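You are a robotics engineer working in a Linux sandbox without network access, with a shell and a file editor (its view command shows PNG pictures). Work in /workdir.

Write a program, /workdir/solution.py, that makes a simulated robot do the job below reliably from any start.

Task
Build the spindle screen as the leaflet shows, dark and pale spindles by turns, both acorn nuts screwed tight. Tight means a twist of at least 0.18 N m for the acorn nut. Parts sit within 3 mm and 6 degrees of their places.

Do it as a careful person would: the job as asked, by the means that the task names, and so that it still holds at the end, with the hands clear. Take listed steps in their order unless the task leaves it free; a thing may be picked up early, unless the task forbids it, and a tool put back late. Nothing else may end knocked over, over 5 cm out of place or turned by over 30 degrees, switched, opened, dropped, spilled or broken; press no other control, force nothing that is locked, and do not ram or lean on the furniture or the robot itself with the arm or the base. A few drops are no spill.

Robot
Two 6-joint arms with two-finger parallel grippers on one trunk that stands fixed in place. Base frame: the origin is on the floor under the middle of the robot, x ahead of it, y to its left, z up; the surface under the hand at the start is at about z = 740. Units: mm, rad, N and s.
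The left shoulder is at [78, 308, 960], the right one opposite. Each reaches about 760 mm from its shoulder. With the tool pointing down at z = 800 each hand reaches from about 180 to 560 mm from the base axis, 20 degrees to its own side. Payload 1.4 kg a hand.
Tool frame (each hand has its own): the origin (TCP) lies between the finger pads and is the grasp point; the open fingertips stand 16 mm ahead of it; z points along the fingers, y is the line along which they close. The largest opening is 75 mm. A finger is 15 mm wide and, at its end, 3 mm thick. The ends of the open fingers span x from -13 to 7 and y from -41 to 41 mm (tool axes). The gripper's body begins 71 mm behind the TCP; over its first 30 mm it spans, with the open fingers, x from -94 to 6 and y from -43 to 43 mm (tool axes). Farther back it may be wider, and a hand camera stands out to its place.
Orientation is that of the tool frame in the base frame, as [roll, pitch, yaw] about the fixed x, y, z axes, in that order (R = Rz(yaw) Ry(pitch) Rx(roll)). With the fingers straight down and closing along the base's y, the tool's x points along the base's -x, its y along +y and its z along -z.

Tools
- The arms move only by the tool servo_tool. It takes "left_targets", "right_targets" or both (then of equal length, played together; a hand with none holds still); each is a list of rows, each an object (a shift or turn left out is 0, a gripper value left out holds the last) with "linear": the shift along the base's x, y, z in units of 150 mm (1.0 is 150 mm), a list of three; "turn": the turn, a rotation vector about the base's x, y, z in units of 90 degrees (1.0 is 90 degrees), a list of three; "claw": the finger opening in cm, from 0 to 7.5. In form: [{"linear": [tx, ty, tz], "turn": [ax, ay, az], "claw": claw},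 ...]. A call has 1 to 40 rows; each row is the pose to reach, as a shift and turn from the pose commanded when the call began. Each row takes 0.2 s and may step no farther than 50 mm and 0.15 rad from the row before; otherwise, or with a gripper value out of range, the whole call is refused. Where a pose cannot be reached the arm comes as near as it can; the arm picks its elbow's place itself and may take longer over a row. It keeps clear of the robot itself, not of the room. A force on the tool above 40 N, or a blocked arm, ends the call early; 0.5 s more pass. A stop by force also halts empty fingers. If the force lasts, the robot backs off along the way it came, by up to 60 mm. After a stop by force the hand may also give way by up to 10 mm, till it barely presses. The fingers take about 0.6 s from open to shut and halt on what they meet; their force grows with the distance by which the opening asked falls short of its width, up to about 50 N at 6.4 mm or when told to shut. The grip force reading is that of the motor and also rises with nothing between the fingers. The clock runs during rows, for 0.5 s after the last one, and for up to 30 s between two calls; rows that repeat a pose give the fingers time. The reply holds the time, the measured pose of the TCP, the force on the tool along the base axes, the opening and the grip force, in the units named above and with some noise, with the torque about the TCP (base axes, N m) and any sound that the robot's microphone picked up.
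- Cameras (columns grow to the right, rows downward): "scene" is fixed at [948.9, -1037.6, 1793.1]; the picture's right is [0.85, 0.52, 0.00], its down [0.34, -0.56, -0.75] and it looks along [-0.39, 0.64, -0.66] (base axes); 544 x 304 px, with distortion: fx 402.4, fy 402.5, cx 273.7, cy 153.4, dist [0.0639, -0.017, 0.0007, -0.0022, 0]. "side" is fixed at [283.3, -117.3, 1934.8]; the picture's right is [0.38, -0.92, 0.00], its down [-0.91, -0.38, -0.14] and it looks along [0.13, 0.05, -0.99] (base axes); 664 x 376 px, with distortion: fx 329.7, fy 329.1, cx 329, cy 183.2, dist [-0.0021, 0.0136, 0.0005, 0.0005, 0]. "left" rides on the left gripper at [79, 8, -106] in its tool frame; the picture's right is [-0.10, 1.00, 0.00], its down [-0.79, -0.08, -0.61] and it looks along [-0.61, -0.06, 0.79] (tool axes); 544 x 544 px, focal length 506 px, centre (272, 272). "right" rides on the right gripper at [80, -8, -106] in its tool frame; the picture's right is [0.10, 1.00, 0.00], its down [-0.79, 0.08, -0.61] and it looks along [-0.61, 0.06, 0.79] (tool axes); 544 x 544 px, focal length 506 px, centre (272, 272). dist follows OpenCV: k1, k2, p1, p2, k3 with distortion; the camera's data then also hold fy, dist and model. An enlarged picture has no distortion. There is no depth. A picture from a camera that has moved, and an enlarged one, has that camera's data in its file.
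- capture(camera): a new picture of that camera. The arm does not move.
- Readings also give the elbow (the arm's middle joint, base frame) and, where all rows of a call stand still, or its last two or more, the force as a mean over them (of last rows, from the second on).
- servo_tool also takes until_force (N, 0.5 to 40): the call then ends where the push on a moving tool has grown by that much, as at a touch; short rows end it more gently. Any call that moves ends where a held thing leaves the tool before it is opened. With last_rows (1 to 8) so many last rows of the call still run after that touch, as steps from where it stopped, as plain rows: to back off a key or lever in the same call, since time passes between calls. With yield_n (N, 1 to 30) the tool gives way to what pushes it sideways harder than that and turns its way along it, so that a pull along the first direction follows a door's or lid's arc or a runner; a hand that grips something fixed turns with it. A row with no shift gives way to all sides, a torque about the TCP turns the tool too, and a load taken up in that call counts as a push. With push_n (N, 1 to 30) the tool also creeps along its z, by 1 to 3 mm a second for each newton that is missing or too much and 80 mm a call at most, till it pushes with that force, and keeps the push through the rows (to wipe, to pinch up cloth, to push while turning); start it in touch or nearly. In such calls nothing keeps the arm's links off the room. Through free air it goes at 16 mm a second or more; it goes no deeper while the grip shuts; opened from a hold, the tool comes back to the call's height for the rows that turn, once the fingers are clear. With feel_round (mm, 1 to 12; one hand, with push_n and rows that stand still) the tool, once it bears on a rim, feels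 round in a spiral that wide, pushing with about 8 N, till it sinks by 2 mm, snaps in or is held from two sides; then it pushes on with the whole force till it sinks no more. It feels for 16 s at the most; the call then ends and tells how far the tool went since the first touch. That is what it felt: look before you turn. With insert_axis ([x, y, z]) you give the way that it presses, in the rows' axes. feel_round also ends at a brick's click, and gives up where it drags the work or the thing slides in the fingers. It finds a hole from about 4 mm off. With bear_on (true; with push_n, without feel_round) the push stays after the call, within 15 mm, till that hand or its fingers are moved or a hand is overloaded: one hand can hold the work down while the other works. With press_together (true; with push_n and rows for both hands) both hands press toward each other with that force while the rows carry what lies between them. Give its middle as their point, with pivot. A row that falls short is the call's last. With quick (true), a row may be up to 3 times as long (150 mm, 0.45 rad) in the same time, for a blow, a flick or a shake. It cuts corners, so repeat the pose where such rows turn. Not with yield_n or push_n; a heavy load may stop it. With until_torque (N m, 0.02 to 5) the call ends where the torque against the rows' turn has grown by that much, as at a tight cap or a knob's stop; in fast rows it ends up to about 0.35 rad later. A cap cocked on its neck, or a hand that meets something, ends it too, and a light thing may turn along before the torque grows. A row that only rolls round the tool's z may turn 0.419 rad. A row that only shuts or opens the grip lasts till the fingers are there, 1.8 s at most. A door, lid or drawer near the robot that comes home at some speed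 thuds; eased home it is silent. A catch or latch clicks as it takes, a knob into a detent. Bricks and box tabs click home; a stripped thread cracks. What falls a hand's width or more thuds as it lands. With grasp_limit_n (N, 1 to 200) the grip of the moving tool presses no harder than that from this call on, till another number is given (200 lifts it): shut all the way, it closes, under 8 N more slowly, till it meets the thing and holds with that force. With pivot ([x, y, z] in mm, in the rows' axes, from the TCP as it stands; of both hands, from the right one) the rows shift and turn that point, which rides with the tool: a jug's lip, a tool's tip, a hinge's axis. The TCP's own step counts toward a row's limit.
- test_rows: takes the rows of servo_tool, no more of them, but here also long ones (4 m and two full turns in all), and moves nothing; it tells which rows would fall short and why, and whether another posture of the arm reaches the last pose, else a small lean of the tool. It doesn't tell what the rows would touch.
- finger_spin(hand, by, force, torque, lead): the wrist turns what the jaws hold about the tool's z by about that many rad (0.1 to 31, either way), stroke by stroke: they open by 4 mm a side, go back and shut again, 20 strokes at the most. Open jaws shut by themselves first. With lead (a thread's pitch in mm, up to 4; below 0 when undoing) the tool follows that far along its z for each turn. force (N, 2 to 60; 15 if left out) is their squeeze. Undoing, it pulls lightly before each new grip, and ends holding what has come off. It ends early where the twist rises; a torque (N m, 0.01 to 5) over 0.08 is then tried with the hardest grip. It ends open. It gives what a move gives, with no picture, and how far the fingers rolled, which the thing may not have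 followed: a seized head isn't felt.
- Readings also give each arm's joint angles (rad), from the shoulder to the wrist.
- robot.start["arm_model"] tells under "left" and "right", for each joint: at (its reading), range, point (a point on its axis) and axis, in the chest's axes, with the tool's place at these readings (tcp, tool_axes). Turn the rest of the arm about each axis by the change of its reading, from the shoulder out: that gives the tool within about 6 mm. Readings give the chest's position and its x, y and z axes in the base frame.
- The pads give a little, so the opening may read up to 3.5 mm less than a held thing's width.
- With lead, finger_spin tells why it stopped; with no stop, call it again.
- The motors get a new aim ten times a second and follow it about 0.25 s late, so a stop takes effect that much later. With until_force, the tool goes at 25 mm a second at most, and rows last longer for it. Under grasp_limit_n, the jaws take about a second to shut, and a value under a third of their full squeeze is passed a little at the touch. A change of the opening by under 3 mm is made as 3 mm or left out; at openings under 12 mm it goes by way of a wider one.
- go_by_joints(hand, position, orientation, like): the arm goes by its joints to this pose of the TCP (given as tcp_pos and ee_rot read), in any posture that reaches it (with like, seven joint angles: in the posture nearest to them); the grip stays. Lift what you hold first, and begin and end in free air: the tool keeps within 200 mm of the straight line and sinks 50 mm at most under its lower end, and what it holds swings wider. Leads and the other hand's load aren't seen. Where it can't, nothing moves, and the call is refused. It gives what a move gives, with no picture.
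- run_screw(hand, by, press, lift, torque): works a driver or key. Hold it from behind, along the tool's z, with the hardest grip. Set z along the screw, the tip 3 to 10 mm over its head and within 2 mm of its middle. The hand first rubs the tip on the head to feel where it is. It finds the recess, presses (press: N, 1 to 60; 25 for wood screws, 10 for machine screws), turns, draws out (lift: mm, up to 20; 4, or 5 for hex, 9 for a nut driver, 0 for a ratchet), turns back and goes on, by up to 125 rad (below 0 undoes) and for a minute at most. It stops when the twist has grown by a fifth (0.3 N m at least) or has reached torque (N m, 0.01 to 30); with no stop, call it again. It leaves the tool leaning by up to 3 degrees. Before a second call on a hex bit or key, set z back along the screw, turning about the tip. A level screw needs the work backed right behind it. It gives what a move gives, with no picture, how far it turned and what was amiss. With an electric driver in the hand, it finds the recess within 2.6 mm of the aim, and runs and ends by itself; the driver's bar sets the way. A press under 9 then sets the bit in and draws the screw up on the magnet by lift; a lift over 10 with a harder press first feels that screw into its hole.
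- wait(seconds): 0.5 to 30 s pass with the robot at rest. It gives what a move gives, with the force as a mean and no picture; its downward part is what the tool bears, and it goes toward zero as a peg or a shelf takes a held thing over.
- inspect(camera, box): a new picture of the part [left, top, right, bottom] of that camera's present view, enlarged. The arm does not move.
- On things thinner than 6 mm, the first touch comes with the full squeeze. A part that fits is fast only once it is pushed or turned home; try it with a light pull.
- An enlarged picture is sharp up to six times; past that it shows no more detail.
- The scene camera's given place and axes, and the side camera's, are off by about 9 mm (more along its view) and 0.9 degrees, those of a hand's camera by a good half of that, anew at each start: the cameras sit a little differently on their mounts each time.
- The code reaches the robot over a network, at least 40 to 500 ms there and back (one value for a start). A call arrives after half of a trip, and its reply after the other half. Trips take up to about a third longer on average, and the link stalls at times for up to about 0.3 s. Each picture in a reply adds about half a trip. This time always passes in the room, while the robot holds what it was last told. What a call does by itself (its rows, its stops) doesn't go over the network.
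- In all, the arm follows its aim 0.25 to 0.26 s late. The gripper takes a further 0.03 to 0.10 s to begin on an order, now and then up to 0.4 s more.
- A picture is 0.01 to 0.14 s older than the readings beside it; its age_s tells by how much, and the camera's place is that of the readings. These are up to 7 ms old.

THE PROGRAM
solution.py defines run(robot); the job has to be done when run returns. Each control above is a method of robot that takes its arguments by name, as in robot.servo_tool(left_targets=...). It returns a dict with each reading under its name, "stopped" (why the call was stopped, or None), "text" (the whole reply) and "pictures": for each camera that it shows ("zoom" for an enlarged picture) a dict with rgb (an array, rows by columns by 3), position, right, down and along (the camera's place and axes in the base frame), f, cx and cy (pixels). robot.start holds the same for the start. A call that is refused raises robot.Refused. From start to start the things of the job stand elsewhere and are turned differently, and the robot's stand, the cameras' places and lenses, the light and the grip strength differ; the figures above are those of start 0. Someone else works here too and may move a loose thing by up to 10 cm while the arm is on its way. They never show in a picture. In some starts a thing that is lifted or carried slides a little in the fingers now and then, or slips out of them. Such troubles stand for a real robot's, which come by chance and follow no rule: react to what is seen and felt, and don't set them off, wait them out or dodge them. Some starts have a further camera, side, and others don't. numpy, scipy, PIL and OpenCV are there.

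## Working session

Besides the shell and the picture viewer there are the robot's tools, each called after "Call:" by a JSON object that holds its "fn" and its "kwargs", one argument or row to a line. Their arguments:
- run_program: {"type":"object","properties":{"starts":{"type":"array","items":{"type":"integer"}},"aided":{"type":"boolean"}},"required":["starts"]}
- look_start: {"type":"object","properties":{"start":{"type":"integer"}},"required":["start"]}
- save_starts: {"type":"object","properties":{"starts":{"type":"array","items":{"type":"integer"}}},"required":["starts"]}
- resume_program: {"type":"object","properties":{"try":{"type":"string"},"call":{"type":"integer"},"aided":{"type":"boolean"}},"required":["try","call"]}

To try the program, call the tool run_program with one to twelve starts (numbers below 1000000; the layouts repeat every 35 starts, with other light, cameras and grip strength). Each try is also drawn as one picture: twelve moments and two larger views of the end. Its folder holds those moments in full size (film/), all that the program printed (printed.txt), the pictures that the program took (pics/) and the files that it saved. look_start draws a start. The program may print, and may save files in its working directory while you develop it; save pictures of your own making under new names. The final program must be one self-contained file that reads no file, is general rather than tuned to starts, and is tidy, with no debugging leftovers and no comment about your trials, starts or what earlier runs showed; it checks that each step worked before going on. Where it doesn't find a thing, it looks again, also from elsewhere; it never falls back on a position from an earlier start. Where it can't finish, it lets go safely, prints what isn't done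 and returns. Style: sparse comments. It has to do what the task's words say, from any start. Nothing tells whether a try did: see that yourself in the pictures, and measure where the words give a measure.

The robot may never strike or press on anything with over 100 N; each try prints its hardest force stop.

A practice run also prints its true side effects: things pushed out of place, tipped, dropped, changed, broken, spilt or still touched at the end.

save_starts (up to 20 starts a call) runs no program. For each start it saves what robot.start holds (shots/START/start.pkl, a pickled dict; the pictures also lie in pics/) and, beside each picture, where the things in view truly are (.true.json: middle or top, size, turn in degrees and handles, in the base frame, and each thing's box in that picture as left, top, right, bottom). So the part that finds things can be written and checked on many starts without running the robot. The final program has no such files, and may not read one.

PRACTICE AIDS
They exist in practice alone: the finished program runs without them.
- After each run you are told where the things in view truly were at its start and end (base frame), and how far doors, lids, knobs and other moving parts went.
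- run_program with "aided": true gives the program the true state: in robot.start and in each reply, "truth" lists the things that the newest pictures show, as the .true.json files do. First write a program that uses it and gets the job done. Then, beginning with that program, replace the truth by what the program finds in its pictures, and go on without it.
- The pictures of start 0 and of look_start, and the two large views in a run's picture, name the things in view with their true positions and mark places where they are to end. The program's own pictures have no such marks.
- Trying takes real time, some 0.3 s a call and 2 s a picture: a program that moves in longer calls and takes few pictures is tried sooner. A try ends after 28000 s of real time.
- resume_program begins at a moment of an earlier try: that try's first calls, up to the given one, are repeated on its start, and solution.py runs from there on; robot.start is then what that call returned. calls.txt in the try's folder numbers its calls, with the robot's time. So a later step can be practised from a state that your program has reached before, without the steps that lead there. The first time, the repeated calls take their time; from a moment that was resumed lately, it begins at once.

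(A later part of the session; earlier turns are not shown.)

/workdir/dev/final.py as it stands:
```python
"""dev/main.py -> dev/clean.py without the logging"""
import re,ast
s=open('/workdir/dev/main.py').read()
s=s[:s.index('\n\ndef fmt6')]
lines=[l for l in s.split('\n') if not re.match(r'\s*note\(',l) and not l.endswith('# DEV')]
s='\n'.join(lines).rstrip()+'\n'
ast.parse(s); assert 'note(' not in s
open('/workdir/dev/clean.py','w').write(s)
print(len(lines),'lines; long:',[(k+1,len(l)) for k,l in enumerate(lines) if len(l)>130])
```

```bash
cd /workdir; sed -n 1,430p dev/src/6_job.py
```

```text
# ---------------------------------------------------------------- taking and placing

class Grips:
    """The ways to hold one kind of part: tool poses in its frame, with a cost for each."""

    def __init__(self, width, turns, ways, point=np.zeros(3)):
        self.width, self.opening = width, width + 16
        self.turns = np.array([flat(0, 0, 2 * np.pi * k / turns, 0) for k in range(turns)])
        self.poses = self.turns @ np.array([tool_pose(at, 0, lean * DEG) @ pose(-point) for at, lean, _ in ways])[:, None]
        self.costs = np.array([[cost] for _, _, cost in ways])


RAIL_WAYS = [((x, 0, 21), lean, abs(x) / 20 + abs(lean - 10) / 25) for x in range(-63, 64, 21) for lean in range(-20, 51, 10)]
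SPINDLE_GRIPS = Grips(15, 24, [((0, 0, z), lean, abs(lean - 25) / 30 + (z - 44) / 15)
                               for z in (44, 58) for lean in range(-30, 61, 10)])
ROD_GRIPS = Grips(10, 24, [((0, 0, z), lean, abs(lean - 40) / 15 + (z - 130) / 40)
                           for z in (130, 145, 160, 175) for lean in range(10, 61, 10)])
GRIPS = {"dark spindle": SPINDLE_GRIPS, "pale spindle": SPINDLE_GRIPS,
         "nut": Grips(27, 24, [((0, 0, 15 + min(abs(lean), 40) / 25), lean, abs(lean - 10) / 20)
                               for lean in range(-120, 121, 10)], PAD_MIDDLE),
         "pierced rail": Grips(26, 2, RAIL_WAYS), "inlaid rail": Grips(34, 2, RAIL_WAYS)}


def is_rail(body):
    return "rail" in body.name


class Handling(Motion):
    """Takes parts up, and sets them down or into their seats."""

    def worth(self, arm, poses, opening, ignore=(), rises=(0, 25), sight=None):
        """How freely the hand can work at these poses; not at all below zero."""
        shape, poses = poses.shape[:-2], poses.reshape(-1, 4, 4)
        worth = np.min([arm.reach(raised(poses, rise))[0] for rise in rises], 0) / 3
        cloud = self.obstacles(arm, ignore, alone=True)
        for rise in rises:
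            k = worth > 0
            if k.any():
                worth[k] = np.minimum(worth[k], 2 * self.room(arm, raised(poses[k], rise), cloud, opening, floor=-3)[0] - 3)
        worth = np.minimum(worth, 10) * (1 - 0.07 * np.abs(arm.posture(poses)[:, 5]))
        if sight is not None:
            eyes = apply(raised(poses, 30), arm.mount[None, :3, 3])[:, 0]
            worth *= np.where(TRUNK.platform.hides(eyes, sight - (12, 0, 0)), 0.05, 1)
        return (worth * self.random.uniform(1 - 0.3 * min(self.failures, 2), 1, len(worth))).reshape(shape)

    def plan(self, bodies, site, rises=(0, 25), enough=0.0):
        """The arm, part and tool pose that best bring one of these parts to the site, if any can."""
        grips, best, choice = GRIPS[bodies[0].name], -99, None
        for arm in self.arms:
            there = self.worth(arm, site @ grips.poses, grips.opening, bodies[:1] * (len(bodies) == 1), rises).max(1)
            useful = np.flatnonzero(there > 0)
            for body in bodies if len(useful) and not arm.held else ():
                sources = body.world() @ grips.poses[useful]
                here = self.worth(arm, sources, grips.opening, [body], sight=body.at(0, 0, 15))
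                least = np.minimum(here, there[useful, None])
                merit = np.where(least > enough, least + 0.1 * (here + there[useful, None]) - grips.costs[useful], -99)
                if merit.max() > best:
                    best, choice = merit.max(), (arm, body, sources.reshape(-1, 4, 4)[merit.argmax()])
        note("plan", bodies[0], best, choice and (choice[0].name, (inv(choice[1].world()) @ choice[2])[:3, 2:].T.ravel().round(2).tolist()))
        return choice

    def target(self, arm, site, rises=(0, 25)):
        """The best tool pose that has the held part at the site."""
        grips = GRIPS[arm.held.name]
        poses = site @ grips.turns @ inv(arm.held.T)
        worth = self.worth(arm, poses, grips.opening, rises=rises)
        return poses[worth.argmax()] if worth.max() > -3 else None

    def door(self, arm, T, ignore, opening):
        """A pose from which the hand can slide straight to T."""
        doors = [backed(raised(T, 15), 35), raised(T, 45), backed(T, 45), T @ pose((35, 0, -25)), raised(T, 25),
                 backed(T, 25), pose((20, 0, 30)) @ T]
        cloud, merits = self.obstacles(arm, ignore, alone=True), []
        fingers = [(pose(), solid) for solid in fingers_at(opening)]
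        for k, door in enumerate(doors):
            path = [T] + line(T, door, 5)
            gap, reach = self.room(arm, path[1:], cloud, opening, floor=-3)
            merits.append(min(gap.min(), reach.min() / 2, 8) + 0.1 * min(gap[-1], 14) - 0.3 * k)
            for body in ignore:
                gap = gaps(np.array(path), arm.hand_balls(np.array(path)), fingers, body.cloud(), [])
                merits[-1] -= 3 * max(min(gap[0], 7) - gap.min() - 1, 0)
        return doors[np.argmax(merits)]

    def make_way(self, arm, stance):
        if self.room(arm, [stance, raised(stance, 60)], self.other(arm).cloud() + (0, 0, 0, 50), floor=-99)[0].min() < 20:
            self.park(self.other(arm))

    def close_in(self, arm, body, stance, opening, ignore):
        """Brings the fingers to a pose on a part, looking twice on the way."""
        known_at, door = body.world(), self.door(arm, stance, ignore, opening)
        self.travel(arm, door, opening)
        for share in (0.6, 1):
            there = self.look(arm)
            change = body.world() @ inv(known_at)
            goal = change @ stance if is_rail(body) or body.fallen() else pose(apply(change, stance[:3, 3]), stance[:3, :3])
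            note("seen", there.get(body), body.doubt(arm, (0, 0, 20)), difference(stance, goal))
            if way(stance, goal) > 15 or tilt_of(change) > 30 * DEG:
                raise Trouble(f"the {body.name} has been moved")
            if not there.get(body, self.failures) and self.failures < 3:
                raise Trouble(f"the {body.name} is not where it was", body)
            if not self.follow({arm: [shifted(goal, (1 - share) * difference(stance, door))]}, step=10):
                self.dead_ends.append((arm, stance))
                raise Trouble(f"the hand was stopped at the {body.name}", body)
        off = self.settle(arm, goal)
        note("settled", off, difference(arm.world(), goal))
        if off > 5:
            raise Trouble(f"the hand does not get to the {body.name}", body)

    def take(self, arm, body, stance):
        grips, root = GRIPS[body.name], body.root()
        self.make_way(arm, stance)
        self.close_in(arm, body, stance, grips.opening, [body])
        self.claw([arm], 0, grasp_limit_n=200)
        note("opening", arm.opening, arm.force)
        if abs(arm.opening - grips.width) > 4.5:
            self.claw([arm], grips.opening)
            raise Trouble(f"the fingers missed the {body.name}", body)
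        arm.held = body
        body.attach(arm)
        self.centre_in_fingers(body)
        if root is not body:
            self.jostle(root)
        self.look(arm)
        start = arm.world()
        for rise in (6, 13, 24):
            self.steer({arm: raised(start, rise)}, body.T[:3, 3], drop=True)
        note("lifted", difference(start, arm.world()), arm.force, arm.opening)

    @staticmethod
    def jostle(body):
        body.root().loosen(spread(0.7, 0, 0, 0.25))

    def centre_in_fingers(self, body):
        """Shut fingers bring a part midway between their pads and square to them."""
        T = body.T
        if is_rail(body):
            R = rot(np.cross(T[:3, 1] * np.sign(T[1, 1]), (0, 1, 0)))
        else:
            R = rot(np.cross(T[:3, 2], T[:3, 2] * (1, 0, 1)))
        body.T = pose((R @ T[:3, 3]) * (1, 0, 1), R @ T[:3, :3])
        body.loosen(spread(0.4, 0.5, 0.7, 0.3) * (1 + 10 * norm(rotvec(R))))

    def aim(self, arm, site, tool):
        """The tool pose, near the given one, that has the held part at the site."""
        T = tool @ arm.held.T
        if is_rail(arm.held):
            R = site[:3, :3] @ rot(np.pi * UP * (site[:3, 0] @ T[:3, 0] < 0))
        else:
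            axis = np.cross(T[:3, 2], site[:3, 2])
            R = rot(unit(axis) * np.arctan2(norm(axis), T[:3, 2] @ site[:3, 2])) @ T[:3, :3]
        return pose(site[:3, 3], R) @ inv(arm.held.T)

    def miss(self, arm, goal):
        """How far the held part's foot or ends are beside and above where the goal has them."""
        points = apply(arm.held.T, [(x, 0, 0) for x in ((-ROD_X, ROD_X) if is_rail(arm.held) else (0,))])
        off = apply(arm.world(), points) - apply(goal, points)
        return norm(off[:, :2], axis=1).max(), off[:, 2].mean()

    def descend(self, arm, goal, height, level=False):
        turn = 0.6 if level else 0.5 * is_rail(arm.held) * (np.abs(arm.held.world()[:3, 1]) + UP)
        self.steer({arm: raised(goal, height)}, arm.held.T[:3, 3], turn, drop=True)
        note("   down", height, *self.miss(arm, goal), arm.force)

    def let_go(self, arm, holder, place, sd):
        body, arm.held = arm.held, None
        body.put(holder, place, sd)
        self.claw([arm], GRIPS[body.name].opening)
        self.follow({arm: [self.door(arm, arm.world(), [body], arm.opening)]}, step=10)

    def set_down(self, arm, site, stance):
        body = arm.held
        self.make_way(arm, stance)
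        self.travel(arm, raised(stance, 26))
        self.look(arm)
        goal = self.aim(arm, site, stance)
        for height in (18, 9):
            self.descend(arm, goal, height, level=True)
        idle = arm.force[2]
        for _ in range(8):
            if self.miss(arm, goal)[1] > -2 and arm.force[2] - idle < 5:
                self.nudge(arm, -3.5 * UP)
        note("set down", *self.miss(arm, goal), arm.force)
        rest = site if tilt_of(site) > 60 * DEG else flat(*body.at()[:2], yaw_of(body.world()))
        self.let_go(arm, None, rest, spread(2, 0.05, 0.03, 0.7))
        if not self.look(arm).get(body):
            raise Trouble(f"the {body.name} is not where it was put", body)

    def watch(self, arm, holder, turns):
        """Looks at the held part and at what it goes into; the other hand looks, too, where the part hides that."""
        body, helper = arm.held, self.other(arm)
        before = body.T  # DEV
        looks = [self.look(arm)]
        for turn in turns if "spindle" not in body.name else ():
            ends = [body.at(x, 0, -15) for x in ((-ROD_X, ROD_X) if is_rail(body) else (0,))]
            looks.append(self.look_at(helper, max(ends, key=lambda p: p[1] * helper.side), 200, turn * helper.side, 25))
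        note("in hand", difference(before, body.T), "doubt", body.doubt(holder, (ROD_X * is_rail(body), 0, 0)))
        if turns and not any(there.get(kin) for there in looks for kin in self.family(holder.root())):
            raise Trouble(f"the {holder.name} is not where it was", holder.root())
        if (turns or not is_rail(body)) and not any(there.get(body) for there in looks):
            raise Trouble(f"the {body.name} has moved in the fingers", body)

    def insert(self, arm, holder, seat, stance, mouth):
        """Lowers the held part into its seat, which it enters at the height of the mouth. Gives the height left."""
        body = arm.held
        allowed = 2.0 if is_rail(body) else 1.3

        def goal():
            return self.aim(arm, holder.world() @ seat, stance)

        aside, height = self.miss(arm, goal())
        if is_rail(body) and aside < 4 and height < mouth:
            return self.lower_home(arm, goal(), height, arm.force[2])
        self.make_way(arm, stance)
        self.travel(arm, raised(goal(), mouth + 19))
        for attempt in range(5):
            self.watch(arm, holder, (-60, 10) if attempt == 0 else (-50 + 20 * attempt,))
            if way(arm.world(), raised(goal(), mouth + 19)) > 40:
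                raise Trouble(f"the {holder.name} has been moved")
            for _ in range(2):
                if norm(difference(arm.world(), goal())[3:]) > 1.2 * DEG or self.miss(arm, goal())[0] > 4:
                    self.descend(arm, goal(), mouth + 19, level=True)
            self.descend(arm, goal(), mouth + 13)
            self.descend(arm, goal(), mouth + 8)
            self.watch(arm, holder, ())
            for above in (3.5, 3, 2.5):
                self.descend(arm, goal(), mouth + above)
                aside, height = self.miss(arm, goal())
                if aside < allowed or height < mouth + 1:
                    break
            if aside < allowed:
                idle, inside = arm.force[2], mouth - (4.5 if mouth > 9 else 3)
                for _ in range(12):
                    if height > inside and arm.force[2] - idle < 4.5:
                        self.nudge(arm, np.r_[0, 0, -4 if height > mouth + 1 else -2.5])
                        height = self.miss(arm, goal())[1]
                        note("   push", *self.miss(arm, goal()), arm.force)
                if height <= inside:
                    return self.lower_home(arm, goal(), height, idle)
                note("MISSED")
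                self.jostle(holder)
                body.loosen([10 * is_rail(body), 0, 0, 0, 0, 0])
            self.descend(arm, goal(), mouth + 19)
        raise Trouble(f"the {body.name} does not go in")

    def lower_home(self, arm, goal, height, idle):
        """Lowers an entered part till it all but rests; where it catches on a ledge, shakes it from side to side."""
        shakes = 0
        for _ in range(45):
            caught = arm.force[2] - idle > 7
            if height < 1.5 or caught and (height < 3 or shakes == 4):
                break
            if caught:
                shakes += 1
                ways = [rot(k * 45 * DEG * UP) @ (sign * (2.5 + 0.7 * shakes), 0, 1) for k in (0, 2, 1, 3) for sign in (1, -1)]
                self.send({arm: [pose(shift) @ arm.command for shift in ways for _ in range(2)] + [arm.command] * 2})
                note("   SHAKE", *self.miss(arm, goal), arm.force)
            elif height > 34:
                self.descend(arm, goal, max(height - 12, 28))
            else:
                self.nudge(arm, -np.clip(height - 0.7, 1.5, 4) * UP)
                note("   home", *self.miss(arm, goal), arm.force)
            height = self.miss(arm, goal)[1]
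        if arm.force[2] - idle > 4:
            self.nudge(arm, 3 * UP)
        note("   left", height)
        return height


# ---------------------------------------------------------------- making room

class Arranging(Handling):
    """Brings the plinth to where both hands can work on it, and the loose parts out of its way."""

    @staticmethod
    def footprint(body, poses):
        return Grid.cover(apply(T, body.points) for T in poses)

    def free_table(self, bodies, keep_out=False):
        """For each cell, how far it is from these bodies and from the table's edge."""
        taken = Grid.cover(apply(body.world(), body.points) for body in bodies if body.present())
        return np.minimum(Grid.distance(taken | keep_out), Grid.distance(~self.table_top()) + 8)

    @staticmethod
    def gap_at(free, body, poses):
        x, y = body.points[:, :2].max(0)
        rim = [(a, b, 0) for a in np.linspace(-x, x, int(x / 8) + 2) for b in np.linspace(-y, y, int(y / 12) + 2)]
        return Grid.read(free, apply(np.array(poses), rim)).min(1)

    def stow(self, body, keep_out=False, toward=None):
        """Puts a rail or a nut down, upright, where it is out of the way and easy to take up."""
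        for _ in range(4):
            ways = [pose()]
            if body in self.nuts and (body.fallen() or body.parent in self.arms):
                # Let go at a slant, a fallen nut rights itself. It may have to be swung round on its side first.
                ways += [pose(4.4 * UP, rot((0, 25 * DEG, 0))), self.ON_ITS_SIDE]
            if not any(self.try_stow(body, way_up, keep_out, toward) for way_up in ways):
                break
            if not body.fallen():
                return
        raise Trouble(f"there is no place for the {body.name}")

    def try_stow(self, body, way_up, keep_out, toward):
        free = self.free_table([other for other in self.loose if other is not body and other.parent is None], keep_out)
        here, holder = body.world(), next((arm for arm in self.arms if arm.held is body), None)
        yaws = np.array([-135, -90, -45, 45, 90, 135] if tilt_of(way_up) else [0]) * DEG
        if is_rail(body):
            yaws = yaw_of(here) + wrap(np.arange(60, 121, 6) * DEG - yaw_of(here), np.pi)
        sites = np.array([flat(x, y, yaw) for x in range(240, 490, 8) for y in range(-460, 461, 20) for yaw in yaws])
        gap, (x, y) = self.gap_at(free, body, sites), sites[:, :2, 3].T
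        wish = here[:2, 3] if toward is None else (here[:2, 3] + toward[:2, 3]) / 2
        cost = (np.hypot(x - wish[0], y - wish[1]) / 150 + np.maximum(36 - gap, 0) / 6 + np.maximum(270 - x, 0) / 30
                + 2 * (gap < 24) + (np.abs(y) / 200 + 3 * np.abs(sites[:, 0, 0]) if is_rail(body) else 0) + 99 * (gap < 18))
        sites, cost = sites @ way_up, cost + self.random.uniform(0, 0.1, len(cost))
        for _ in range(20):
            k = cost.argmin()
            if cost[k] > 90:
                break
            cost += 3 * (np.hypot(x - x[k], y - y[k]) < 60)
            if not holder and (choice := self.plan([body], sites[k])):
                self.take(*choice)
                holder = choice[0]
            if holder and (stance := self.target(holder, sites[k])) is not None:
                note("STOW", body, sites[k][:2, 3], np.degrees(yaw_of(sites[k])), gap[k])
                self.set_down(holder, sites[k], stance)
                return True
        return False

    def clear_away(self, keep_out, spared=None):
        for body in sorted([self.pierced, self.inlaid, *self.nuts], key=lambda body: (is_rail(body), body.at()[0])):
            if body.parent is None and body is not spared and self.gap_at(Grid.distance(keep_out), body, [body.world()])[0] < 14:
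                self.stow(body, keep_out)

    @staticmethod
    def hook(rail, out, tilt, turn, lean):
        """A tool pose with the tips of the shut fingers 7 mm deep behind a rail, just clear of it."""
        R = rot(np.cross(UP, out) * tilt) @ tool_pose((0, 0, 0), yaw_of(rail.world()) + turn, lean)[:3, :3]
        tips = np.vstack([finger.points for finger in SHUT_FINGERS[::2]]) @ R.T
        surface = (tips[:, None, None] + np.linspace(0, 1, 40)[:, None] * (tips[:, None] - tips[:, None, None])).reshape(-1, 3)
        lowest = tips[:, 2].min()
        front = (surface[surface[:, 2] < lowest + 7] @ out).max()
        middle = tips[tips[:, 2] < lowest + 7].mean(0) @ rail.world()[:3, 0] * rail.world()[:3, 0]
        return pose(rail.at(0, 0, RAIL_HEIGHT - 7 - lowest) - middle - (rail.points[:, 1].max() + front + 3) * out, R)

    def draw_out(self, rail):
        """Hooks shut fingers behind a rail that lies too close to the robot's platform, and pulls it forward."""
        out = rail.world()[:3, 1] * np.sign(rail.world()[0, 1])
        pull = (240 - rail.at()[0]) * out
        self.clear_away(self.footprint(rail, line(rail.world(), pose(pull + 12 * out) @ rail.world())), rail)
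        ways = np.array(list(itertools.product(range(10, 61, 5), range(0, 360, 15), (-15, 0, 15, 30)))) * DEG
        poses = np.array([self.hook(rail, out, *angles) for angles in ways])
        costs = 4 * ways[:, 0] + 1.5 * np.abs(np.sin(ways[:, 1])) + 2 * np.abs(ways[:, 2])
        merits = []
        for arm in self.arms:
            gap, reach = self.room(arm, poses, self.obstacles(arm, [rail], alone=True), 0, floor=-3)
            reach = np.minimum(reach, arm.reach(pose(pull) @ poses)[0])
            merits.append(np.minimum(2 * np.minimum(gap, 6), reach / 3 - 2) - costs + self.random.uniform(0, self.failures, len(costs)))
        side, k = np.unravel_index(np.argmax(merits), np.shape(merits))
        arm = self.arms[side]
        note("DRAW", arm.name, np.degrees(ways[k]), np.max(merits))
        self.make_way(arm, poses[k])
        self.close_in(arm, rail, poses[k], 0, [])
        self.follow({arm: line(arm.world(), pose(pull + 3 * out - 2 * UP) @ arm.world(), 5)}, free=False)
        note("   drawn", arm.force)
        rail.put(None, pose(pull) @ rail.world(), spread(5, 0.05, 0.03, 3))
        upright = pose(arm.world()[:3, 3] + 50 * UP + 25 * out, rot(np.cross(out, UP) * ways[k, 0]) @ poses[k][:3, :3])
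        self.follow({arm: [pose(-6 * out) @ arm.world(), pose(15 * UP - 6 * out) @ arm.world(), upright]}, step=10)
        if not self.confirm(rail):
            raise Trouble("the rail is not where it was drawn to", rail)
        note("   now", rail.at(), np.degrees(yaw_of(rail.T)))

    def strain(self, sites):
        """By how many mm these places of the plinth are too far for comfort."""
        sites, limits = np.array(sites), []
        for arm in self.arms:
            rods, holes = (norm(apply(sites, [(-x, 0, 0), (x, 0, 0)])[..., :2] - arm.foot[:2, 3], axis=2) for x in (ROD_X, HOLES[-1]))
            limits += [rods.min(1) - 440, holes.max(1) - 625]
        return np.max(limits + [sites[:, 0, 3] - 462, 200 * np.abs(sites[:, 0, 0]) - 70], 0)

    def rod_stance(self, arm, x, path):
        """A grip on a rod that serves all along the plinth's path."""
        grips = pose((x, 0, 0)) @ ROD_GRIPS.poses
        worth = self.worth(arm, path[0] @ grips, 32)
        for T in (path[len(path) // 2], path[-1]):
            worth[worth > 0] = np.minimum(worth[worth > 0], self.worth(arm, T @ grips[worth > 0], 32, self.family(self.plinth)))
            if worth.max() <= 0:
                return None
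        return grips.reshape(-1, 4, 4)[np.where(worth > 0, worth - ROD_GRIPS.costs, -99).argmax()]

    @staticmethod
    def arms_apart(path, holds):
        for T in path if len(holds) == 2 else ():
            a, b = (arm.link_balls(T @ grip) for arm, grip in holds.items())
            if (norm(a[:, None, :3] - b[:, :3], axis=2) - a[:, 3:] - b[:, 3]).min() < 75:
                return False
        return True

    def best_path(self, paths, costs, rods):
        """The cheapest of the plinth's paths that keeps off the racks and that the hands can follow."""
        fixed = self.free_table(self.racks.values())
        movable = [self.free_table([body]) for body in self.loose[1:] if body.parent is None and body not in self.racks.values()]
        least = min(10, self.gap_at(fixed, self.plinth, paths[0][:1])[0] - 3)
        for k, path in enumerate(paths):
            gap = self.gap_at(fixed, self.plinth, path)
            costs[k] += (max(40 - gap[-1], 0) * 2 + 999 * (gap.min() < least)
                         + sum(12 * (self.gap_at(free, self.plinth, path[-1:])[0] < 28) for free in movable))
        for _ in range(10):
            k = np.argmin(costs)
            if costs[k] < 900:
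                holds = {arm: self.rod_stance(arm, x, paths[k]) for arm, x in rods(k).items()}
                if all(grip is not None for grip in holds.values()) and self.arms_apart(paths[k], holds):
                    return paths[k], holds
                costs += 40 * np.array([way(path[-1], paths[k][-1]) < 50 for path in paths])
        return None

    def plan_carry(self):
        here = self.plinth.world()
        yaws = yaw_of(here) + wrap(np.arange(75, 106, 5) * DEG - yaw_of(here), np.pi)
        sites = np.array([flat(x, y, yaw) for x in range(360, 461, 10) for y in range(-120, 121, 15) for yaw in yaws])
        sites = sites[self.strain(sites) < -3]
        costs = np.maximum(self.strain(sites), -25) + 40 * np.abs(sites[:, 0, 0]) + np.array([way(here, T) for T in sites]) / 8
        return self.best_path([[here] + between(here, T, 8) for T in sites], costs,
                              lambda k: {arm: ROD_X * arm.side * np.sign(sites[k][1, 0]) for arm in self.arms})

    def plan_drag(self):
        """With one rod out of reach, the plinth is pulled by the other, and trails."""
        here = self.plinth.world()
        x = -ROD_X * np.sign(here[0, 0])
        paths, costs, arms = [], [], []
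        for arm, end in itertools.product(self.arms, itertools.product(range(290, 470, 20), range(0, 280, 20))):
            path, tail = [here], apply(here, (-1.1 * x, 0, 0))
```

```bash
cd /workdir; sed -n 431,850p dev/src/6_job.py; cat dev/full.py
```

```text
            for rod in np.linspace(apply(here, (x, 0, 0)), (end[0], end[1] * arm.side, TABLE), 13)[1:]:
                ahead = unit(rod - tail)
                tail = rod - 2.1 * ROD_X * ahead
                path.append(flat(*(rod - ROD_X * ahead)[:2], np.arctan2(ahead[1] * x, ahead[0] * x)))
            far = norm(apply(path[-1], (-x, 0, 0))[:2] - self.other(arm).foot[:2, 3])
            paths, costs, arms = paths + [path], costs + [max(far - 560, 0) + way(here, path[-1]) / 10], arms + [arm]
        return self.best_path(paths, np.array(costs), lambda k: {arms[k]: x})

    def bring_plinth(self, slack=8):
        for _ in range(6):
            if self.strain([self.plinth.world()])[0] < slack:
                return
            path, holds = self.plan_carry() or self.plan_drag() or (None, None)
            if path is None:
                break
            note("MOVE", path[0][:2, 3], np.degrees(yaw_of(path[0])), path[-1][:2, 3], np.degrees(yaw_of(path[-1])), len(holds))
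            self.clear_away(self.footprint(self.plinth, path) | Grid.grown(self.footprint(self.plinth, path[-1:]), 10))
            if way(self.plinth.world(), path[0]) < 15:
                self.carry(path, holds)
        raise Trouble("the plinth can't be brought within reach")

    def carry(self, path, holds):
        """Lifts the plinth a little by one rod or both, and takes it along the path."""
        for arm in self.arms:
            if arm not in holds:
                self.park(arm)
        for arm, grip in holds.items():
            self.make_way(arm, self.plinth.world() @ grip)
        for arm, grip in holds.items():
            self.close_in(arm, self.plinth, self.plinth.world() @ grip, 32, [])
        self.claw(holds, 0, grasp_limit_n=200)
        note("rods", [arm.opening for arm in holds], [arm.force for arm in holds])
        grips = {arm: inv(self.plinth.world()) @ arm.world() for arm in holds}
        done = all(abs(arm.opening - 9) < 4 for arm in holds)
        stages = [line(self.plinth.world(), raised(self.plinth.world(), 14), 5), [raised(T, 14) for T in path[1:]],
                  line(raised(path[-1], 14), raised(path[-1], -1), 3)]
        for stage in stages:
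            done = done and self.follow({arm: [T @ grip for T in stage] for arm, grip in grips.items()}, step=10, free=False)
            note("   carry", done, [fmt6(difference(stage[-1] @ grip, arm.world())) for arm, grip in grips.items()], [arm.force for arm in holds], [arm.opening for arm in holds])
        rods = [apply(arm.world() @ inv(grip), (0, 0, 0)) for arm, grip in grips.items()]
        first = next(iter(grips))
        yaw = yaw_of(first.world() @ inv(grips[first]))
        self.plinth.put(None, flat(*np.mean(rods, 0)[:2], yaw), spread(4, 0.05, 0.03, 1.5) * (1 if len(holds) == 2 else 4))
        self.claw(holds, 32)
        self.follow({arm: [self.door(arm, arm.world(), [], 32)] for arm in holds}, step=10)
        if not self.confirm(self.plinth):
            raise Trouble("the plinth is not where it was put", self.plinth)
        note("   now", self.plinth.at(), np.degrees(yaw_of(self.plinth.T)))

    def confirm(self, body):
        """Whether a part is where it is thought to be, or near there, seen from up to three sides."""
        point = body.at(0, 0, 20)
        for arm, turn in itertools.islice(zip(itertools.cycle(self.nearest_first(point)), (0, 0, -50, 50)), 3 + any(arm.held for arm in self.arms)):
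            if self.look_at(arm, body.at(0, 0, 20), 300, turn * arm.side, 55).get(body):
                return True
        return False

    def nearest_first(self, point):
        return sorted(self.arms, key=lambda arm: -arm.side * point[1])


# ---------------------------------------------------------------- the job

class Builder(Arranging):
    def survey(self):
        if not all(self.is_parked(arm) for arm in self.arms):
            self.follow({arm: [tool_pose((*arm.world()[:2, 3], 1015), 0, 0.35), self.rest_pose(arm)] for arm in self.arms}, step=30)
        for name in sorted(self.cameras, reverse=True):
            self.explore(self.zoom(name, corners((130, -600, TABLE), (780, 600, TABLE))))
        for arm in self.arms:
            racks = [rack.at() for rack in self.racks.values() if rack.known and rack.at()[1] * arm.side > 0]
            self.look_at(arm, racks[0] if racks else np.array([480, 350 * arm.side, TABLE]), 300)
            self.look_at(arm, self.plinth.at(0, 0, 40) if self.plinth.known else np.array([520, 0, TABLE]), 330)
            self.look_at(arm, np.array([260, 0, TABLE]), 300, -50 * arm.side, 60)
            if self.plinth.known:
                self.look_at(arm, self.plinth.at(0, 0, 40), 220, -50 * arm.side, 35)
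            for nut in self.nuts:
                if nut.known and self.nearest_first(nut.at())[0] is arm and not self.confirm(nut):
                    self.forget(nut)
            self.park(arm)
        self.find_missing()

    def find_missing(self):
        """Searches for the parts whose place is unknown: around where they were, then all over the table."""
        spots = [(x, y) for x in (290, 520, 200) for y in (0, 280, -280, 500, -500)]
        for body in [body for body in self.bodies if not body.known]:
            note("MISSING", body, body.at())
            near = [body.at()[:2]] * 2 if body.at()[2] else []
            for k, spot in enumerate(near + spots + spots):
                point = np.r_[spot, TABLE]
                if not body.known and k == 0:
                    for name in self.cameras:
                        self.explore(self.zoom(name, point + corners((-300, -300, 0), (300, 300, 100))))
                if not body.known:
                    arm = self.nearest_first(point)[0]
                    arm = self.other(arm) if arm.held else arm
                    self.look_at(arm, point, 330, self.random.uniform(-50, 50), 65)
                if body.known and self.confirm(body):
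                    break
                self.forget(body)
            else:
                raise Trouble(f"the {body.name} can't be found")
            note("FOUND", body, body.at())

    def fetch(self, bodies, site, rises):
        """Gets one of these parts into a hand that can bring it to the site. Gives the arm and its pose there."""
        loose = "spindle" not in bodies[0].name
        for body in bodies:
            if body.fallen() and not any(arm.held for arm in self.arms):
                self.stow(body)
        for attempt in range(4):
            # Where the only grip is a cramped one, the part is first moved to a freer place.
            enough = 2.0 if loose and attempt == 0 and self.failures < 3 else 0.0
            arm = next((arm for arm in self.arms if arm.held), None)
            if arm is None and (choice := self.plan(bodies, site, rises, enough)):
                self.take(*choice)
                arm = choice[0]
            if arm and arm.held in bodies and (stance := self.target(arm, site, rises)) is not None:
                return arm, stance
            if arm:
                self.put_back(arm)
            elif is_rail(bodies[0]) and bodies[0].at()[0] < 232:
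                self.draw_out(bodies[0])
            elif loose:
                self.stow(bodies[0], toward=site)
        raise Trouble(f"no hand can bring the {bodies[0].name} to its place")

    def put_back(self, arm):
        body = arm.held
        if "spindle" not in body.name:
            return self.stow(body)
        for rack, (x, y) in itertools.product(self.racks.values(), SLOTS):
            seat = pose((x, y, PIN))
            if rack.known and all(way(pose(other.T[:3, 3]), seat) > 9 for other in self.riders(rack)):
                if (stance := self.target(arm, rack.world() @ seat, (0, 30))) is not None:
                    return self.stand(arm, rack, seat, stance)
        raise Trouble(f"there is no place for the {body.name}")

    def stand(self, arm, holder, seat, stance):
        spindle = arm.held
        self.insert(arm, holder, seat, stance, PIN)
        self.jostle(holder)
        self.let_go(arm, holder, seat, self.SEATED)
        there = self.look(arm)
        note("stands", there.get(spindle), spindle.T[:3, 3] - seat[:3, 3], np.degrees(tilt_of(spindle.T)))
        if not there.get(spindle) or not self.sits(spindle, seat):
            raise Trouble(f"the {spindle.name} does not stand in its hole", spindle)

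    @staticmethod
    def sits(body, seat):
        ends = [(x, 0, 0) for x in ((-ROD_X, ROD_X) if is_rail(body) else (0,))]
        return np.abs(apply(body.T, ends) - apply(seat, ends))[:, 2].max() < 2.5 and tilt_of(body.T) < 5 * DEG

    def fill(self, holder, seat, shade):
        there = [spindle for spindle in self.riders(holder) if norm(spindle.T[:2, 3] - seat[:2, 3]) < 9]
        if there and self.sits(there[0], seat):
            return
        spare = [spindle for spindle in self.spindles if shade in spindle.name and spindle.root() is not self.plinth]
        arm, stance = self.fetch(there or spare, holder.world() @ seat, (0, 30))
        self.stand(arm, holder, seat, stance)

    def check_row(self, holder, places):
        """Sees that all spindles of a row still stand, and fills any gap."""
        for seat, shade in places:
            self.fill(holder, seat, shade)
        unseen = [body for body in self.riders(holder) if body in self.spindles]
        for arm in itertools.islice(itertools.cycle(self.arms[::-1] if self.is_parked(self.arms[0]) else self.arms), 4):
            there = self.look_at(arm, np.mean([spindle.at(0, 0, 40) for spindle in unseen], 0), 330, self.random.uniform(-20, 20), 35)
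            unseen = [spindle for spindle in unseen if not there.get(spindle)]
            note("ROW", len(unseen))
            if not unseen:
                return
        raise Trouble(f"a {unseen[0].name} is missing from its row", unseen[0])

    def fit_rail(self, rail, level):
        seat, mouth = pose(level * UP), ROD_TOP - level
        if rail.parent is self.plinth and self.sits(rail, seat):
            return
        arm, stance = self.fetch([rail], self.plinth.world() @ seat, (0, mouth / 2, mouth + 20))
        height = max(self.insert(arm, self.plinth, seat, stance, mouth), 0)
        self.jostle(self.plinth)
        sd = np.array([0.5, 0.5, 3 + height / 2, 0.5 * DEG, (1 + height / 12) * DEG, 0.15 * DEG])
        self.let_go(arm, self.plinth, raised(seat, height / 2), sd)
        helper = self.other(arm)
        seen = [self.look_at(helper, rail.at() + (0, aside * helper.side, 0), distance, 0, 25).get(rail)
                for aside, distance in ((0, 330), (130, 220))]
        note("lies", height, seen, difference(seat, rail.T))
        if not any(seen) or not self.sits(rail, seat):
            raise Trouble(f"the {rail.name} is not down on the spindles", rail)

    def nut_on(self, x):
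        return next((nut for nut in self.nuts if nut.parent is self.plinth and abs(nut.T[0, 3] - x) < 9), None)

    def fit_nut(self, x):
        """Sets a nut on its rod and runs it down. Tightened alone, it would lever the rail's other end up."""
        seat = pose((x, 0, THREAD_START))
        if self.nut_on(x) is None:
            spare = [nut for nut in self.nuts if nut.parent is not self.plinth]
            side = self.plinth.at(x, 0, 0) - self.plinth.at()
            spare.sort(key=lambda nut: (not isinstance(nut.parent, Arm), -nut.at() @ side))
            arm, stance = self.fetch(spare[:1 + self.failures], self.plinth.world() @ seat, (0, 25))
            self.insert(arm, self.plinth, raised(seat, -2), stance, ROD_TOP - THREAD_START + 2)
            self.let_go(arm, self.plinth, seat, spread(0.3, 0.5, 1, 0))
        nut = self.nut_on(x)
        for _ in range(3):
            if self.measure_nut(nut) < NUT_HOME + 2.0:
                return
            self.screw(nut, NUT_HOME + 1.0)
        raise Trouble("the nut does not go down the thread", nut)

    def measure_nut(self, nut):
        nut.loosen(spread(0.1, 1.5, 0.3, 0))
        looks = [self.look_at(arm, nut.at(), 200, turn, 20) for arm, turn in zip(self.nearest_first(nut.at())[:1] * 2, (-20, 20))
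                 if nut.T[2, 3] < THREAD_START - 2]
        note("nut", [there.get(nut) for there in looks], nut.T[:3, 3].round(2).tolist(), difference(pose(UPPER_LEVEL * UP), self.inlaid.T))
        if looks and not any(there.get(nut) for there in looks):
            raise Trouble("the nut is not on its rod", nut)
        return nut.T[2, 3]

    def tighten(self):
        """Makes one nut snug, then tightens both by turns till neither goes on any more."""
        for k, x in enumerate(itertools.islice(itertools.cycle((ROD_X, -ROD_X)), 7)):
            if self.nut_on(x) is None:
                self.fit_nut(x)
            turned = self.screw(self.nut_on(x), snug=k == 0)
            note("TIGHT", x, np.degrees(turned))
            if k >= 2 and turned < 45 * DEG:
                return
        raise Trouble("the nuts do not stay tight")

    @staticmethod
    def nut_grip(nut, heading, lean, lower=0.0):
        return tool_pose(nut.at() + (15.5 + 3 * lean - lower) * UP, heading, lean) @ pose(-PAD_MIDDLE)

    def plan_strokes(self, arm, nut):
        """The lean of the hand and the headings, clockwise, through which it can turn the nut."""
        headings, options = arm.bearing(nut.at()) + np.arange(115, -116, -5) * DEG, []
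        for lean in np.arange(10, 41, 10) * DEG:
            poses = np.array([self.nut_grip(nut, h, lean, nut.T[2, 3] - NUT_HOME) for h in headings])
            fine = self.worth(arm, poses, NUT_OPENING, [nut], (0, 12)) > 1.5
            runs = [(min(len(list(itertools.takewhile(bool, fine[k:]))), 34), -abs(k - 6), k) for k in range(len(fine))]
            count, _, k = max(runs)
            options.append((count - 10 * lean, lean, headings[k:k + count]))
        _, lean, arc = max(options, key=lambda option: option[0])
        if len(arc) < 8:
            raise Trouble("there is no room to turn the nut")
        return lean, arc

    def screw(self, nut, height=None, snug=False):
        """Turns a nut, stroke by stroke, down to a height or else till it is snug or tight. Gives the angle turned."""
        arm = self.nearest_first(nut.at())[0]
        lean, arc = self.plan_strokes(arm, nut)
        note("SCREW", np.degrees(lean), len(arc))
        grip, middle = partial(self.nut_grip, nut, lean=lean), arc[len(arc) // 2]

        def heading():
            return middle + wrap(yaw_of(arm.world()) + np.pi - middle)

        def swing(to):
            headings = np.linspace(heading(), to, int(abs(to - heading()) / 0.25) + 2)[1:]
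            if not self.follow({arm: [grip(h) for h in headings]}, NUT_OPENING, 60, quick=True):
                raise Trouble("the hand was stopped at the nut", nut)

        self.make_way(arm, grip(middle))
        self.close_in(arm, nut, grip(middle), NUT_OPENING, [nut])
        # A moderate grip slips before the thread can be harmed; where it slips too soon, the full one is used.
        turned, tight, firm = 0.0, False, self.failures > 0
        for count in range(1, 30 if height else 12):
            left = (nut.T[2, 3] - height) / PITCH * 2 * np.pi if height else np.inf
            if tight or left < 0.4:
                break
            swing(arc[0])
            self.settle(arm, grip(arc[0]), 2.0, 2)
            span = min(arc[0] - arc[-1], left)
            angles = np.linspace(0, span, int(span / 0.125) + 2)[1:]
            lead = PITCH / (2 * np.pi) * (4 if nut.T[2, 3] > THREAD_START - 0.7 else 1)
            done = self.follow({arm: [grip(arc[0] - a, lower=lead * a) for a in angles]}, 0, 29, False,
                               grasp_limit_n=200 if firm else 40, until_torque=0.2 if snug else 0.33)
            note("   stroke", done, turned / 6.28, arm.opening, arm.twist, arm.force, np.degrees(arc[0] - heading()))
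            if abs(arm.opening - 26) > 4:
                self.claw([arm], NUT_OPENING)
                raise Trouble("the nut is not between the fingers", nut)
            angle = max(arc[0] - heading(), 0)
            turned += angle
            nut.T = raised(nut.T, -PITCH * angle / (2 * np.pi))
            nut.loosen(spread(0, 0.2, 0, 0))
            if done and nut.T[2, 3] > NUT_HOME + 1.5:
                arm.free_twists.append(arm.twist)
            if not done or self.net_twist(arm) > 0.28:
                tight, firm = snug or self.resists(arm), True
            firm = firm or count > 4 and not height
            if count % 3 == 0:
                swing(middle)
                self.jostle(nut)
                self.look(arm)
                note("   look", nut.T[:3, 3].round(2).tolist())
        swing(middle)
        self.jostle(nut)
        self.follow({arm: [self.door(arm, arm.world(), [nut], NUT_OPENING)]}, step=10)
        if not tight and not height:
            raise Trouble("the nut does not get tight", nut)
        return turned

    @staticmethod
    def net_twist(arm):
        """The twist on the nut, less the wrist's friction as it showed while the nut ran free."""
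        return arm.twist - np.percentile(arm.free_twists, 80)

    def resists(self, arm):
        """Winds the wrist up against a held nut. Gives whether it bore well over the twist that counts as tight."""
        most, opening = 0.0, arm.opening
        for angle in [4.5] + [2.5] * 12:
            self.send({arm: [shifted(arm.command, np.r_[0, 0, 0, -angle * DEG * UP])] * 3})
            most = max(most, self.net_twist(arm))
            note("   proof", arm.twist, self.net_twist(arm), arm.force, arm.opening)
            if most > TIGHT + 0.14 or self.net_twist(arm) < most - 0.08 or abs(arm.opening - opening) > 1.5:
                break
        return most > TIGHT + 0.09

    def steps(self):
        yield "finding the parts", self.survey
        yield "bringing the plinth within reach", self.bring_plinth
        for row, holder, top, shades, rail, level in (("lower", self.plinth, PLINTH_TOP, ("dark", "pale"), self.pierced, LOWER_LEVEL),
                                                      ("upper", self.pierced, RAIL_HEIGHT, ("pale", "dark"), self.inlaid, UPPER_LEVEL)):
            places = [(pose((x, 0, top - PIN)), shades[k % 2]) for k, x in enumerate(HOLES)]
            for k in (0, 6, 2, 4, 1, 3, 5):
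                yield f"spindle {k + 1} of the {row} row", partial(self.fill, holder, *places[k])
            yield f"checking the {row} row", partial(self.check_row, holder, places)
            yield f"the {rail.name}", partial(self.fit_rail, rail, level)
        yield "the first nut", partial(self.fit_nut, -ROD_X)
        yield "the second nut", partial(self.fit_nut, ROD_X)
        yield "tightening the nuts", self.tighten
        yield "checking the screen", self.check_screen
        yield "clearing the hands", self.stand_clear

    def check_screen(self):
        for body in self.nuts + [self.inlaid]:
            body.loosen(spread(0.1, 1, 0.3, 0))
        seen = set()
        for arm, (aside, distance) in itertools.product(self.arms, ((0, 330), (150, 220))):
            point = self.plinth.at(0, 0, 130 + aside / 3) + (0, aside * arm.side, 0)
            seen |= {body for body, there in self.look_at(arm, point, distance, -12 * self.failures, 22).items() if there}
        places = {self.pierced: LOWER_LEVEL, self.inlaid: UPPER_LEVEL, self.nuts[0]: NUT_HOME, self.nuts[1]: NUT_HOME}
        note("CHECK", [nut.T[2, 3].round(2) for nut in self.nuts], difference(pose(UPPER_LEVEL * UP), self.inlaid.T), difference(pose(LOWER_LEVEL * UP), self.pierced.T))
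        for body in self.spindles + list(places):
            if body not in seen or body in places and not self.sits(body, pose(places[body] * UP)):
                raise Trouble(f"the {body.name} is not seen in its place")

    def give_up(self):
        """Puts down what the hands hold, in its place if that can be done, and takes them away."""
        for arm in self.arms:
            with suppress(Exception):
                if arm.held:
                    self.put_back(arm)
        for arm in self.arms:
            with suppress(Exception):
                if arm.held:
                    self.lower_to_rest(arm)
                    self.let_go(arm, None, arm.held.world(), self.STANDING)
        with suppress(Exception):
            self.stand_clear()

    def lower_to_rest(self, arm):
        self.nudge(arm, -4 * UP)
        idle = arm.force[2]
        for _ in range(90):
            if arm.held.at()[2] > TABLE - 2 and arm.force[2] - idle < 8:
                self.nudge(arm, -4 * UP)

    def recover(self, trouble):
        for arm in self.arms:
            if arm.held and (self.failures % 2 == 0 or getattr(trouble, "suspect", None) is arm.held):
                self.put_back(arm)
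        self.stand_clear()
        suspect = getattr(trouble, "suspect", None)
        for body in dict.fromkeys([suspect.root(), suspect]) if suspect else ():
            if body.present() and not isinstance(body.parent, Arm) and not self.confirm(body):
                self.forget(body)
        # A trouble that keeps coming back may lie in a part that was mistaken.
        for body in [self.pierced, self.inlaid, *self.nuts] if self.failures == 3 else ():
            if body.known and body.parent is None:
                self.forget(body)
        self.find_missing()
        if self.riders(self.plinth) and not any(arm.held for arm in self.arms):
            self.bring_plinth(slack=30)

    def persist(self, step):
        """Does a step, sorting out what went wrong between tries."""
        trouble, self.dead_ends = None, []
        for self.failures in range(7):
            try:
                if trouble:
                    self.recover(trouble)
                return step()
            except Exception as error:
                print(f"Trouble: {error}.")
                note("TROUBLE", repr(error), "" if isinstance(error, Trouble) else __import__("traceback").format_exc())
                trouble = error
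        raise Trouble(str(trouble))


def run(robot):
    builder = Builder(robot)
    steps = list(builder.steps())
    for k, (name, step) in enumerate(steps):
        try:
            builder.persist(step)
        except Trouble as trouble:
            builder.give_up()
            print(f"Stopped at {name}: {trouble}. Not done: {', '.join(name for name, _ in steps[k:])}.")
            return
    print("The screen is built and both nuts are tight.")


def fmt6(v):
    return v[:3].round(1).tolist(), np.degrees(v[3:]).round(1).tolist()


def note(*values):
    pass
import sys; sys.path.insert(0,'/workdir/dev')
from wrap import *
import main as M
def run(robot,resume=None,skip=0):
    w=begin(robot,resume=resume)
    def job():
        for k,(name,step) in enumerate(w.steps()):
            if k<skip: continue
            note('=====',k,name)
            try: w.persist(step)
            except Trouble as e: note('GAVE UP',name,e); print('GAVE UP',name,e); w.give_up(); return
            checkpoint(w,'%02d'%(k+1))
        print('DONE')
    guarded(job)
```

```bash
cd /workdir; python dev/final.py; awk 'length>125 {print NR": "length": "$0}' dev/clean.py | cut -c1-190; ls runs/027_start1145 | head -30
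```

```text
2199 lines; long: [(1009, 134), (1217, 133), (1732, 136), (1748, 134), (1852, 148), (1866, 132), (1964, 134), (2111, 134), (2112, 136)]
1009: 134:                 there.update(self.refit(view, body, spread(1.5, 1.5, 2.5, 1.5) if body.parent in self.arms else spread(0.3, 3, 2, 0)))
1217: 133:                 clouds.append(np.array([(x, y, TABLE + height - 25, 25) for x in range(330, 700, 30) for y in range(-570, 571, 30)]))
1404: 126: RAIL_WAYS = [((x, 0, 21), lean, abs(x) / 20 + abs(lean - 10) / 25) for x in range(-63, 64, 21) for lean in range(-20, 51, 10)]
1634: 127:                 ways = [rot(k * 45 * DEG * UP) @ (sign * (2.5 + 0.7 * shakes), 0, 1) for k in (0, 2, 1, 3) for sign in (1, -1)]
1706: 129:             if body.parent is None and body is not spared and self.gap_at(Grid.distance(keep_out), body, [body.world()])[0] < 14:
1714: 127:         surface = (tips[:, None, None] + np.linspace(0, 1, 40)[:, None] * (tips[:, None] - tips[:, None, None])).reshape(-1, 3)
1732: 136:             merits.append(np.minimum(2 * np.minimum(gap, 6), reach / 3 - 2) - costs + self.random.uniform(0, self.failures, len(costs)))
1748: 134:             rods, holes = (norm(apply(sites, [(-x, 0, 0), (x, 0, 0)])[..., :2] - arm.foot[:2, 3], axis=2) for x in (ROD_X, HOLES[-1]))
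1757: 128:             worth[worth > 0] = np.minimum(worth[worth > 0], self.worth(arm, T @ grips[worth > 0], 32, self.family(self.plinth)))
1773: 129:         movable = [self.free_table([body]) for body in self.loose[1:] if body.parent is None and body not in self.racks.values()]
1793: 127:         costs = np.maximum(self.strain(sites), -25) + 40 * np.abs(sites[:, 0, 0]) + np.array([way(here, T) for T in sites]) / 8
1852: 148:         for arm, turn in itertools.islice(zip(itertools.cycle(self.nearest_first(point)), (0, 0, -50, 50)), 3 + any(arm.held for arm in self.arms)):
1866: 132:             self.follow({arm: [tool_pose((*arm.world()[:2, 3], 1015), 0, 0.35), self.rest_pose(arm)] for arm in self.arms}, step=30)
1964: 134:             there = self.look_at(arm, np.mean([spindle.at(0, 0, 40) for spindle in unseen], 0), 330, self.random.uniform(-20, 20), 35)
2007: 129:         looks = [self.look_at(arm, nut.at(), 200, turn, 20) for arm, turn in zip(self.nearest_first(nut.at())[:1] * 2, (-20, 20))
2111: 134:         for row, holder, top, shades, rail, level in (("lower", self.plinth, PLINTH_TOP, ("dark", "pale"), self.pierced, LOWER_LEVEL),
2112: 136:                                                       ("upper", self.pierced, RAIL_HEIGHT, ("pale", "dark"), self.inlaid, UPPER_LEVEL)):
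calls.txt
ck_01.pkl
ck_02.pkl
ck_03.pkl
ck_04.pkl
ck_05.pkl
ck_06.pkl
ck_07.pkl
ck_08.pkl
ck_09.pkl
ck_10.pkl
ck_11.pkl
ck_12.pkl
ck_13.pkl
ck_14.pkl
ck_15.pkl
ck_16.pkl
ck_17.pkl
ck_18.pkl
ck_19.pkl
ck_20.pkl
ck_21.pkl
ck_22.pkl
ck_23.pkl
ck_24.pkl
ck_25.pkl
film
film.png
log.txt
ov
```

```bash
cd /workdir; awk 'length>120 && length<=125 {print NR": "$0}' dev/clean.py | cut -c1-190
```

```text
225:                 rows += [(r[k], z[k], span[k - 1] + t * (span[k] - span[k - 1]), nr[k] + nr[k - 1], nz[k] + nz[k - 1], 1)
442: FINGER_EDGES = [(1, 2, 0.15, 0.85, 8), (2, 3, 0.1, 0.7, 12), (0, 1, 0.3, 0.7, 2), (5, 4, 0.3, 0.8, 3), (4, 6, 0.1, 0.9, 12)]
483:         motor = end + LINKS[4, 2] * np.stack([np.sin(pitch), np.cos(pitch)]) - 62 * np.stack([np.cos(pitch), -np.sin(pitch)])
484:         spots = [t * top for t in (0.2, 0.4, 0.6, 0.8)] + [top + t * (end - top) for t in np.linspace(0, 1, 7)] + [motor]
600:         pieces += [Hull(np.vstack([points[[0, 1, 4, 5, 11]], knee])), Hull(np.vstack([points[[3, 6, 7, 8, 9, 10]], knee]))]
668:             self.maps[blur] = np.array([np.pad(cv2.GaussianBlur(g, (0, 0), blur), 1) for g in G - 0.8 * np.roll(G, 4, 0)])
746:                 hidden |= (along > 0) & (along < depth) & (((ball[:3] - eye) ** 2).sum() - along ** 2 < (ball[3] + 8) ** 2)
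906:             parts = [core == k + 1 for k in range(len(body.patches))] + [Grid.grown(stencil, 14) & ~Grid.grown(stencil, 4)]
973:         ways = np.array([np.r_[shift * x, 0, 0, 0], np.r_[shift * z, 0, 0, 0], turn * DEG * np.r_[np.cross(middle, y), y]])
1040:         _, labels, stats, _ = cv2.connectedComponentsWithStats(cv2.morphologyEx(bare, cv2.MORPH_OPEN, np.ones((15, 15))))
1258:             ways = [raised(T, 25), backed(T, 45), raised(T, 60), backed(raised(T, 25), 70), raised(T, 110), backed(T, 130)]
1323:             path = self.route(arm, self.rest_pose(arm)) or self.route(arm, self.rest_pose(arm), 5.0) or self.way_back(arm)
1400:         self.poses = self.turns @ np.array([tool_pose(at, 0, lean * DEG) @ pose(-point) for at, lean, _ in ways])[:, None]
1430:                 worth[k] = np.minimum(worth[k], 2 * self.room(arm, raised(poses[k], rise), cloud, opening, floor=-3)[0] - 3)
1475:         if self.room(arm, [stance, raised(stance, 60)], self.other(arm).cloud() + (0, 0, 0, 50), floor=-99)[0].min() < 20:
1485:             goal = change @ stance if is_rail(body) or body.fallen() else pose(apply(change, stance[:3, 3]), stance[:3, :3])
1689:                 + 2 * (gap < 24) + (np.abs(y) / 200 + 3 * np.abs(sites[:, 0, 0]) if is_rail(body) else 0) + 99 * (gap < 18))
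1839:             done = done and self.follow({arm: [T @ grip for T in stage] for arm, grip in grips.items()}, step=10, free=False)
1843:         self.plinth.put(None, flat(*np.mean(rods, 0)[:2], yaw), spread(4, 0.05, 0.03, 1.5) * (1 if len(holds) == 2 else 4))
2130:             seen |= {body for body, there in self.look_at(arm, point, distance, -12 * self.failures, 22).items() if there}
```

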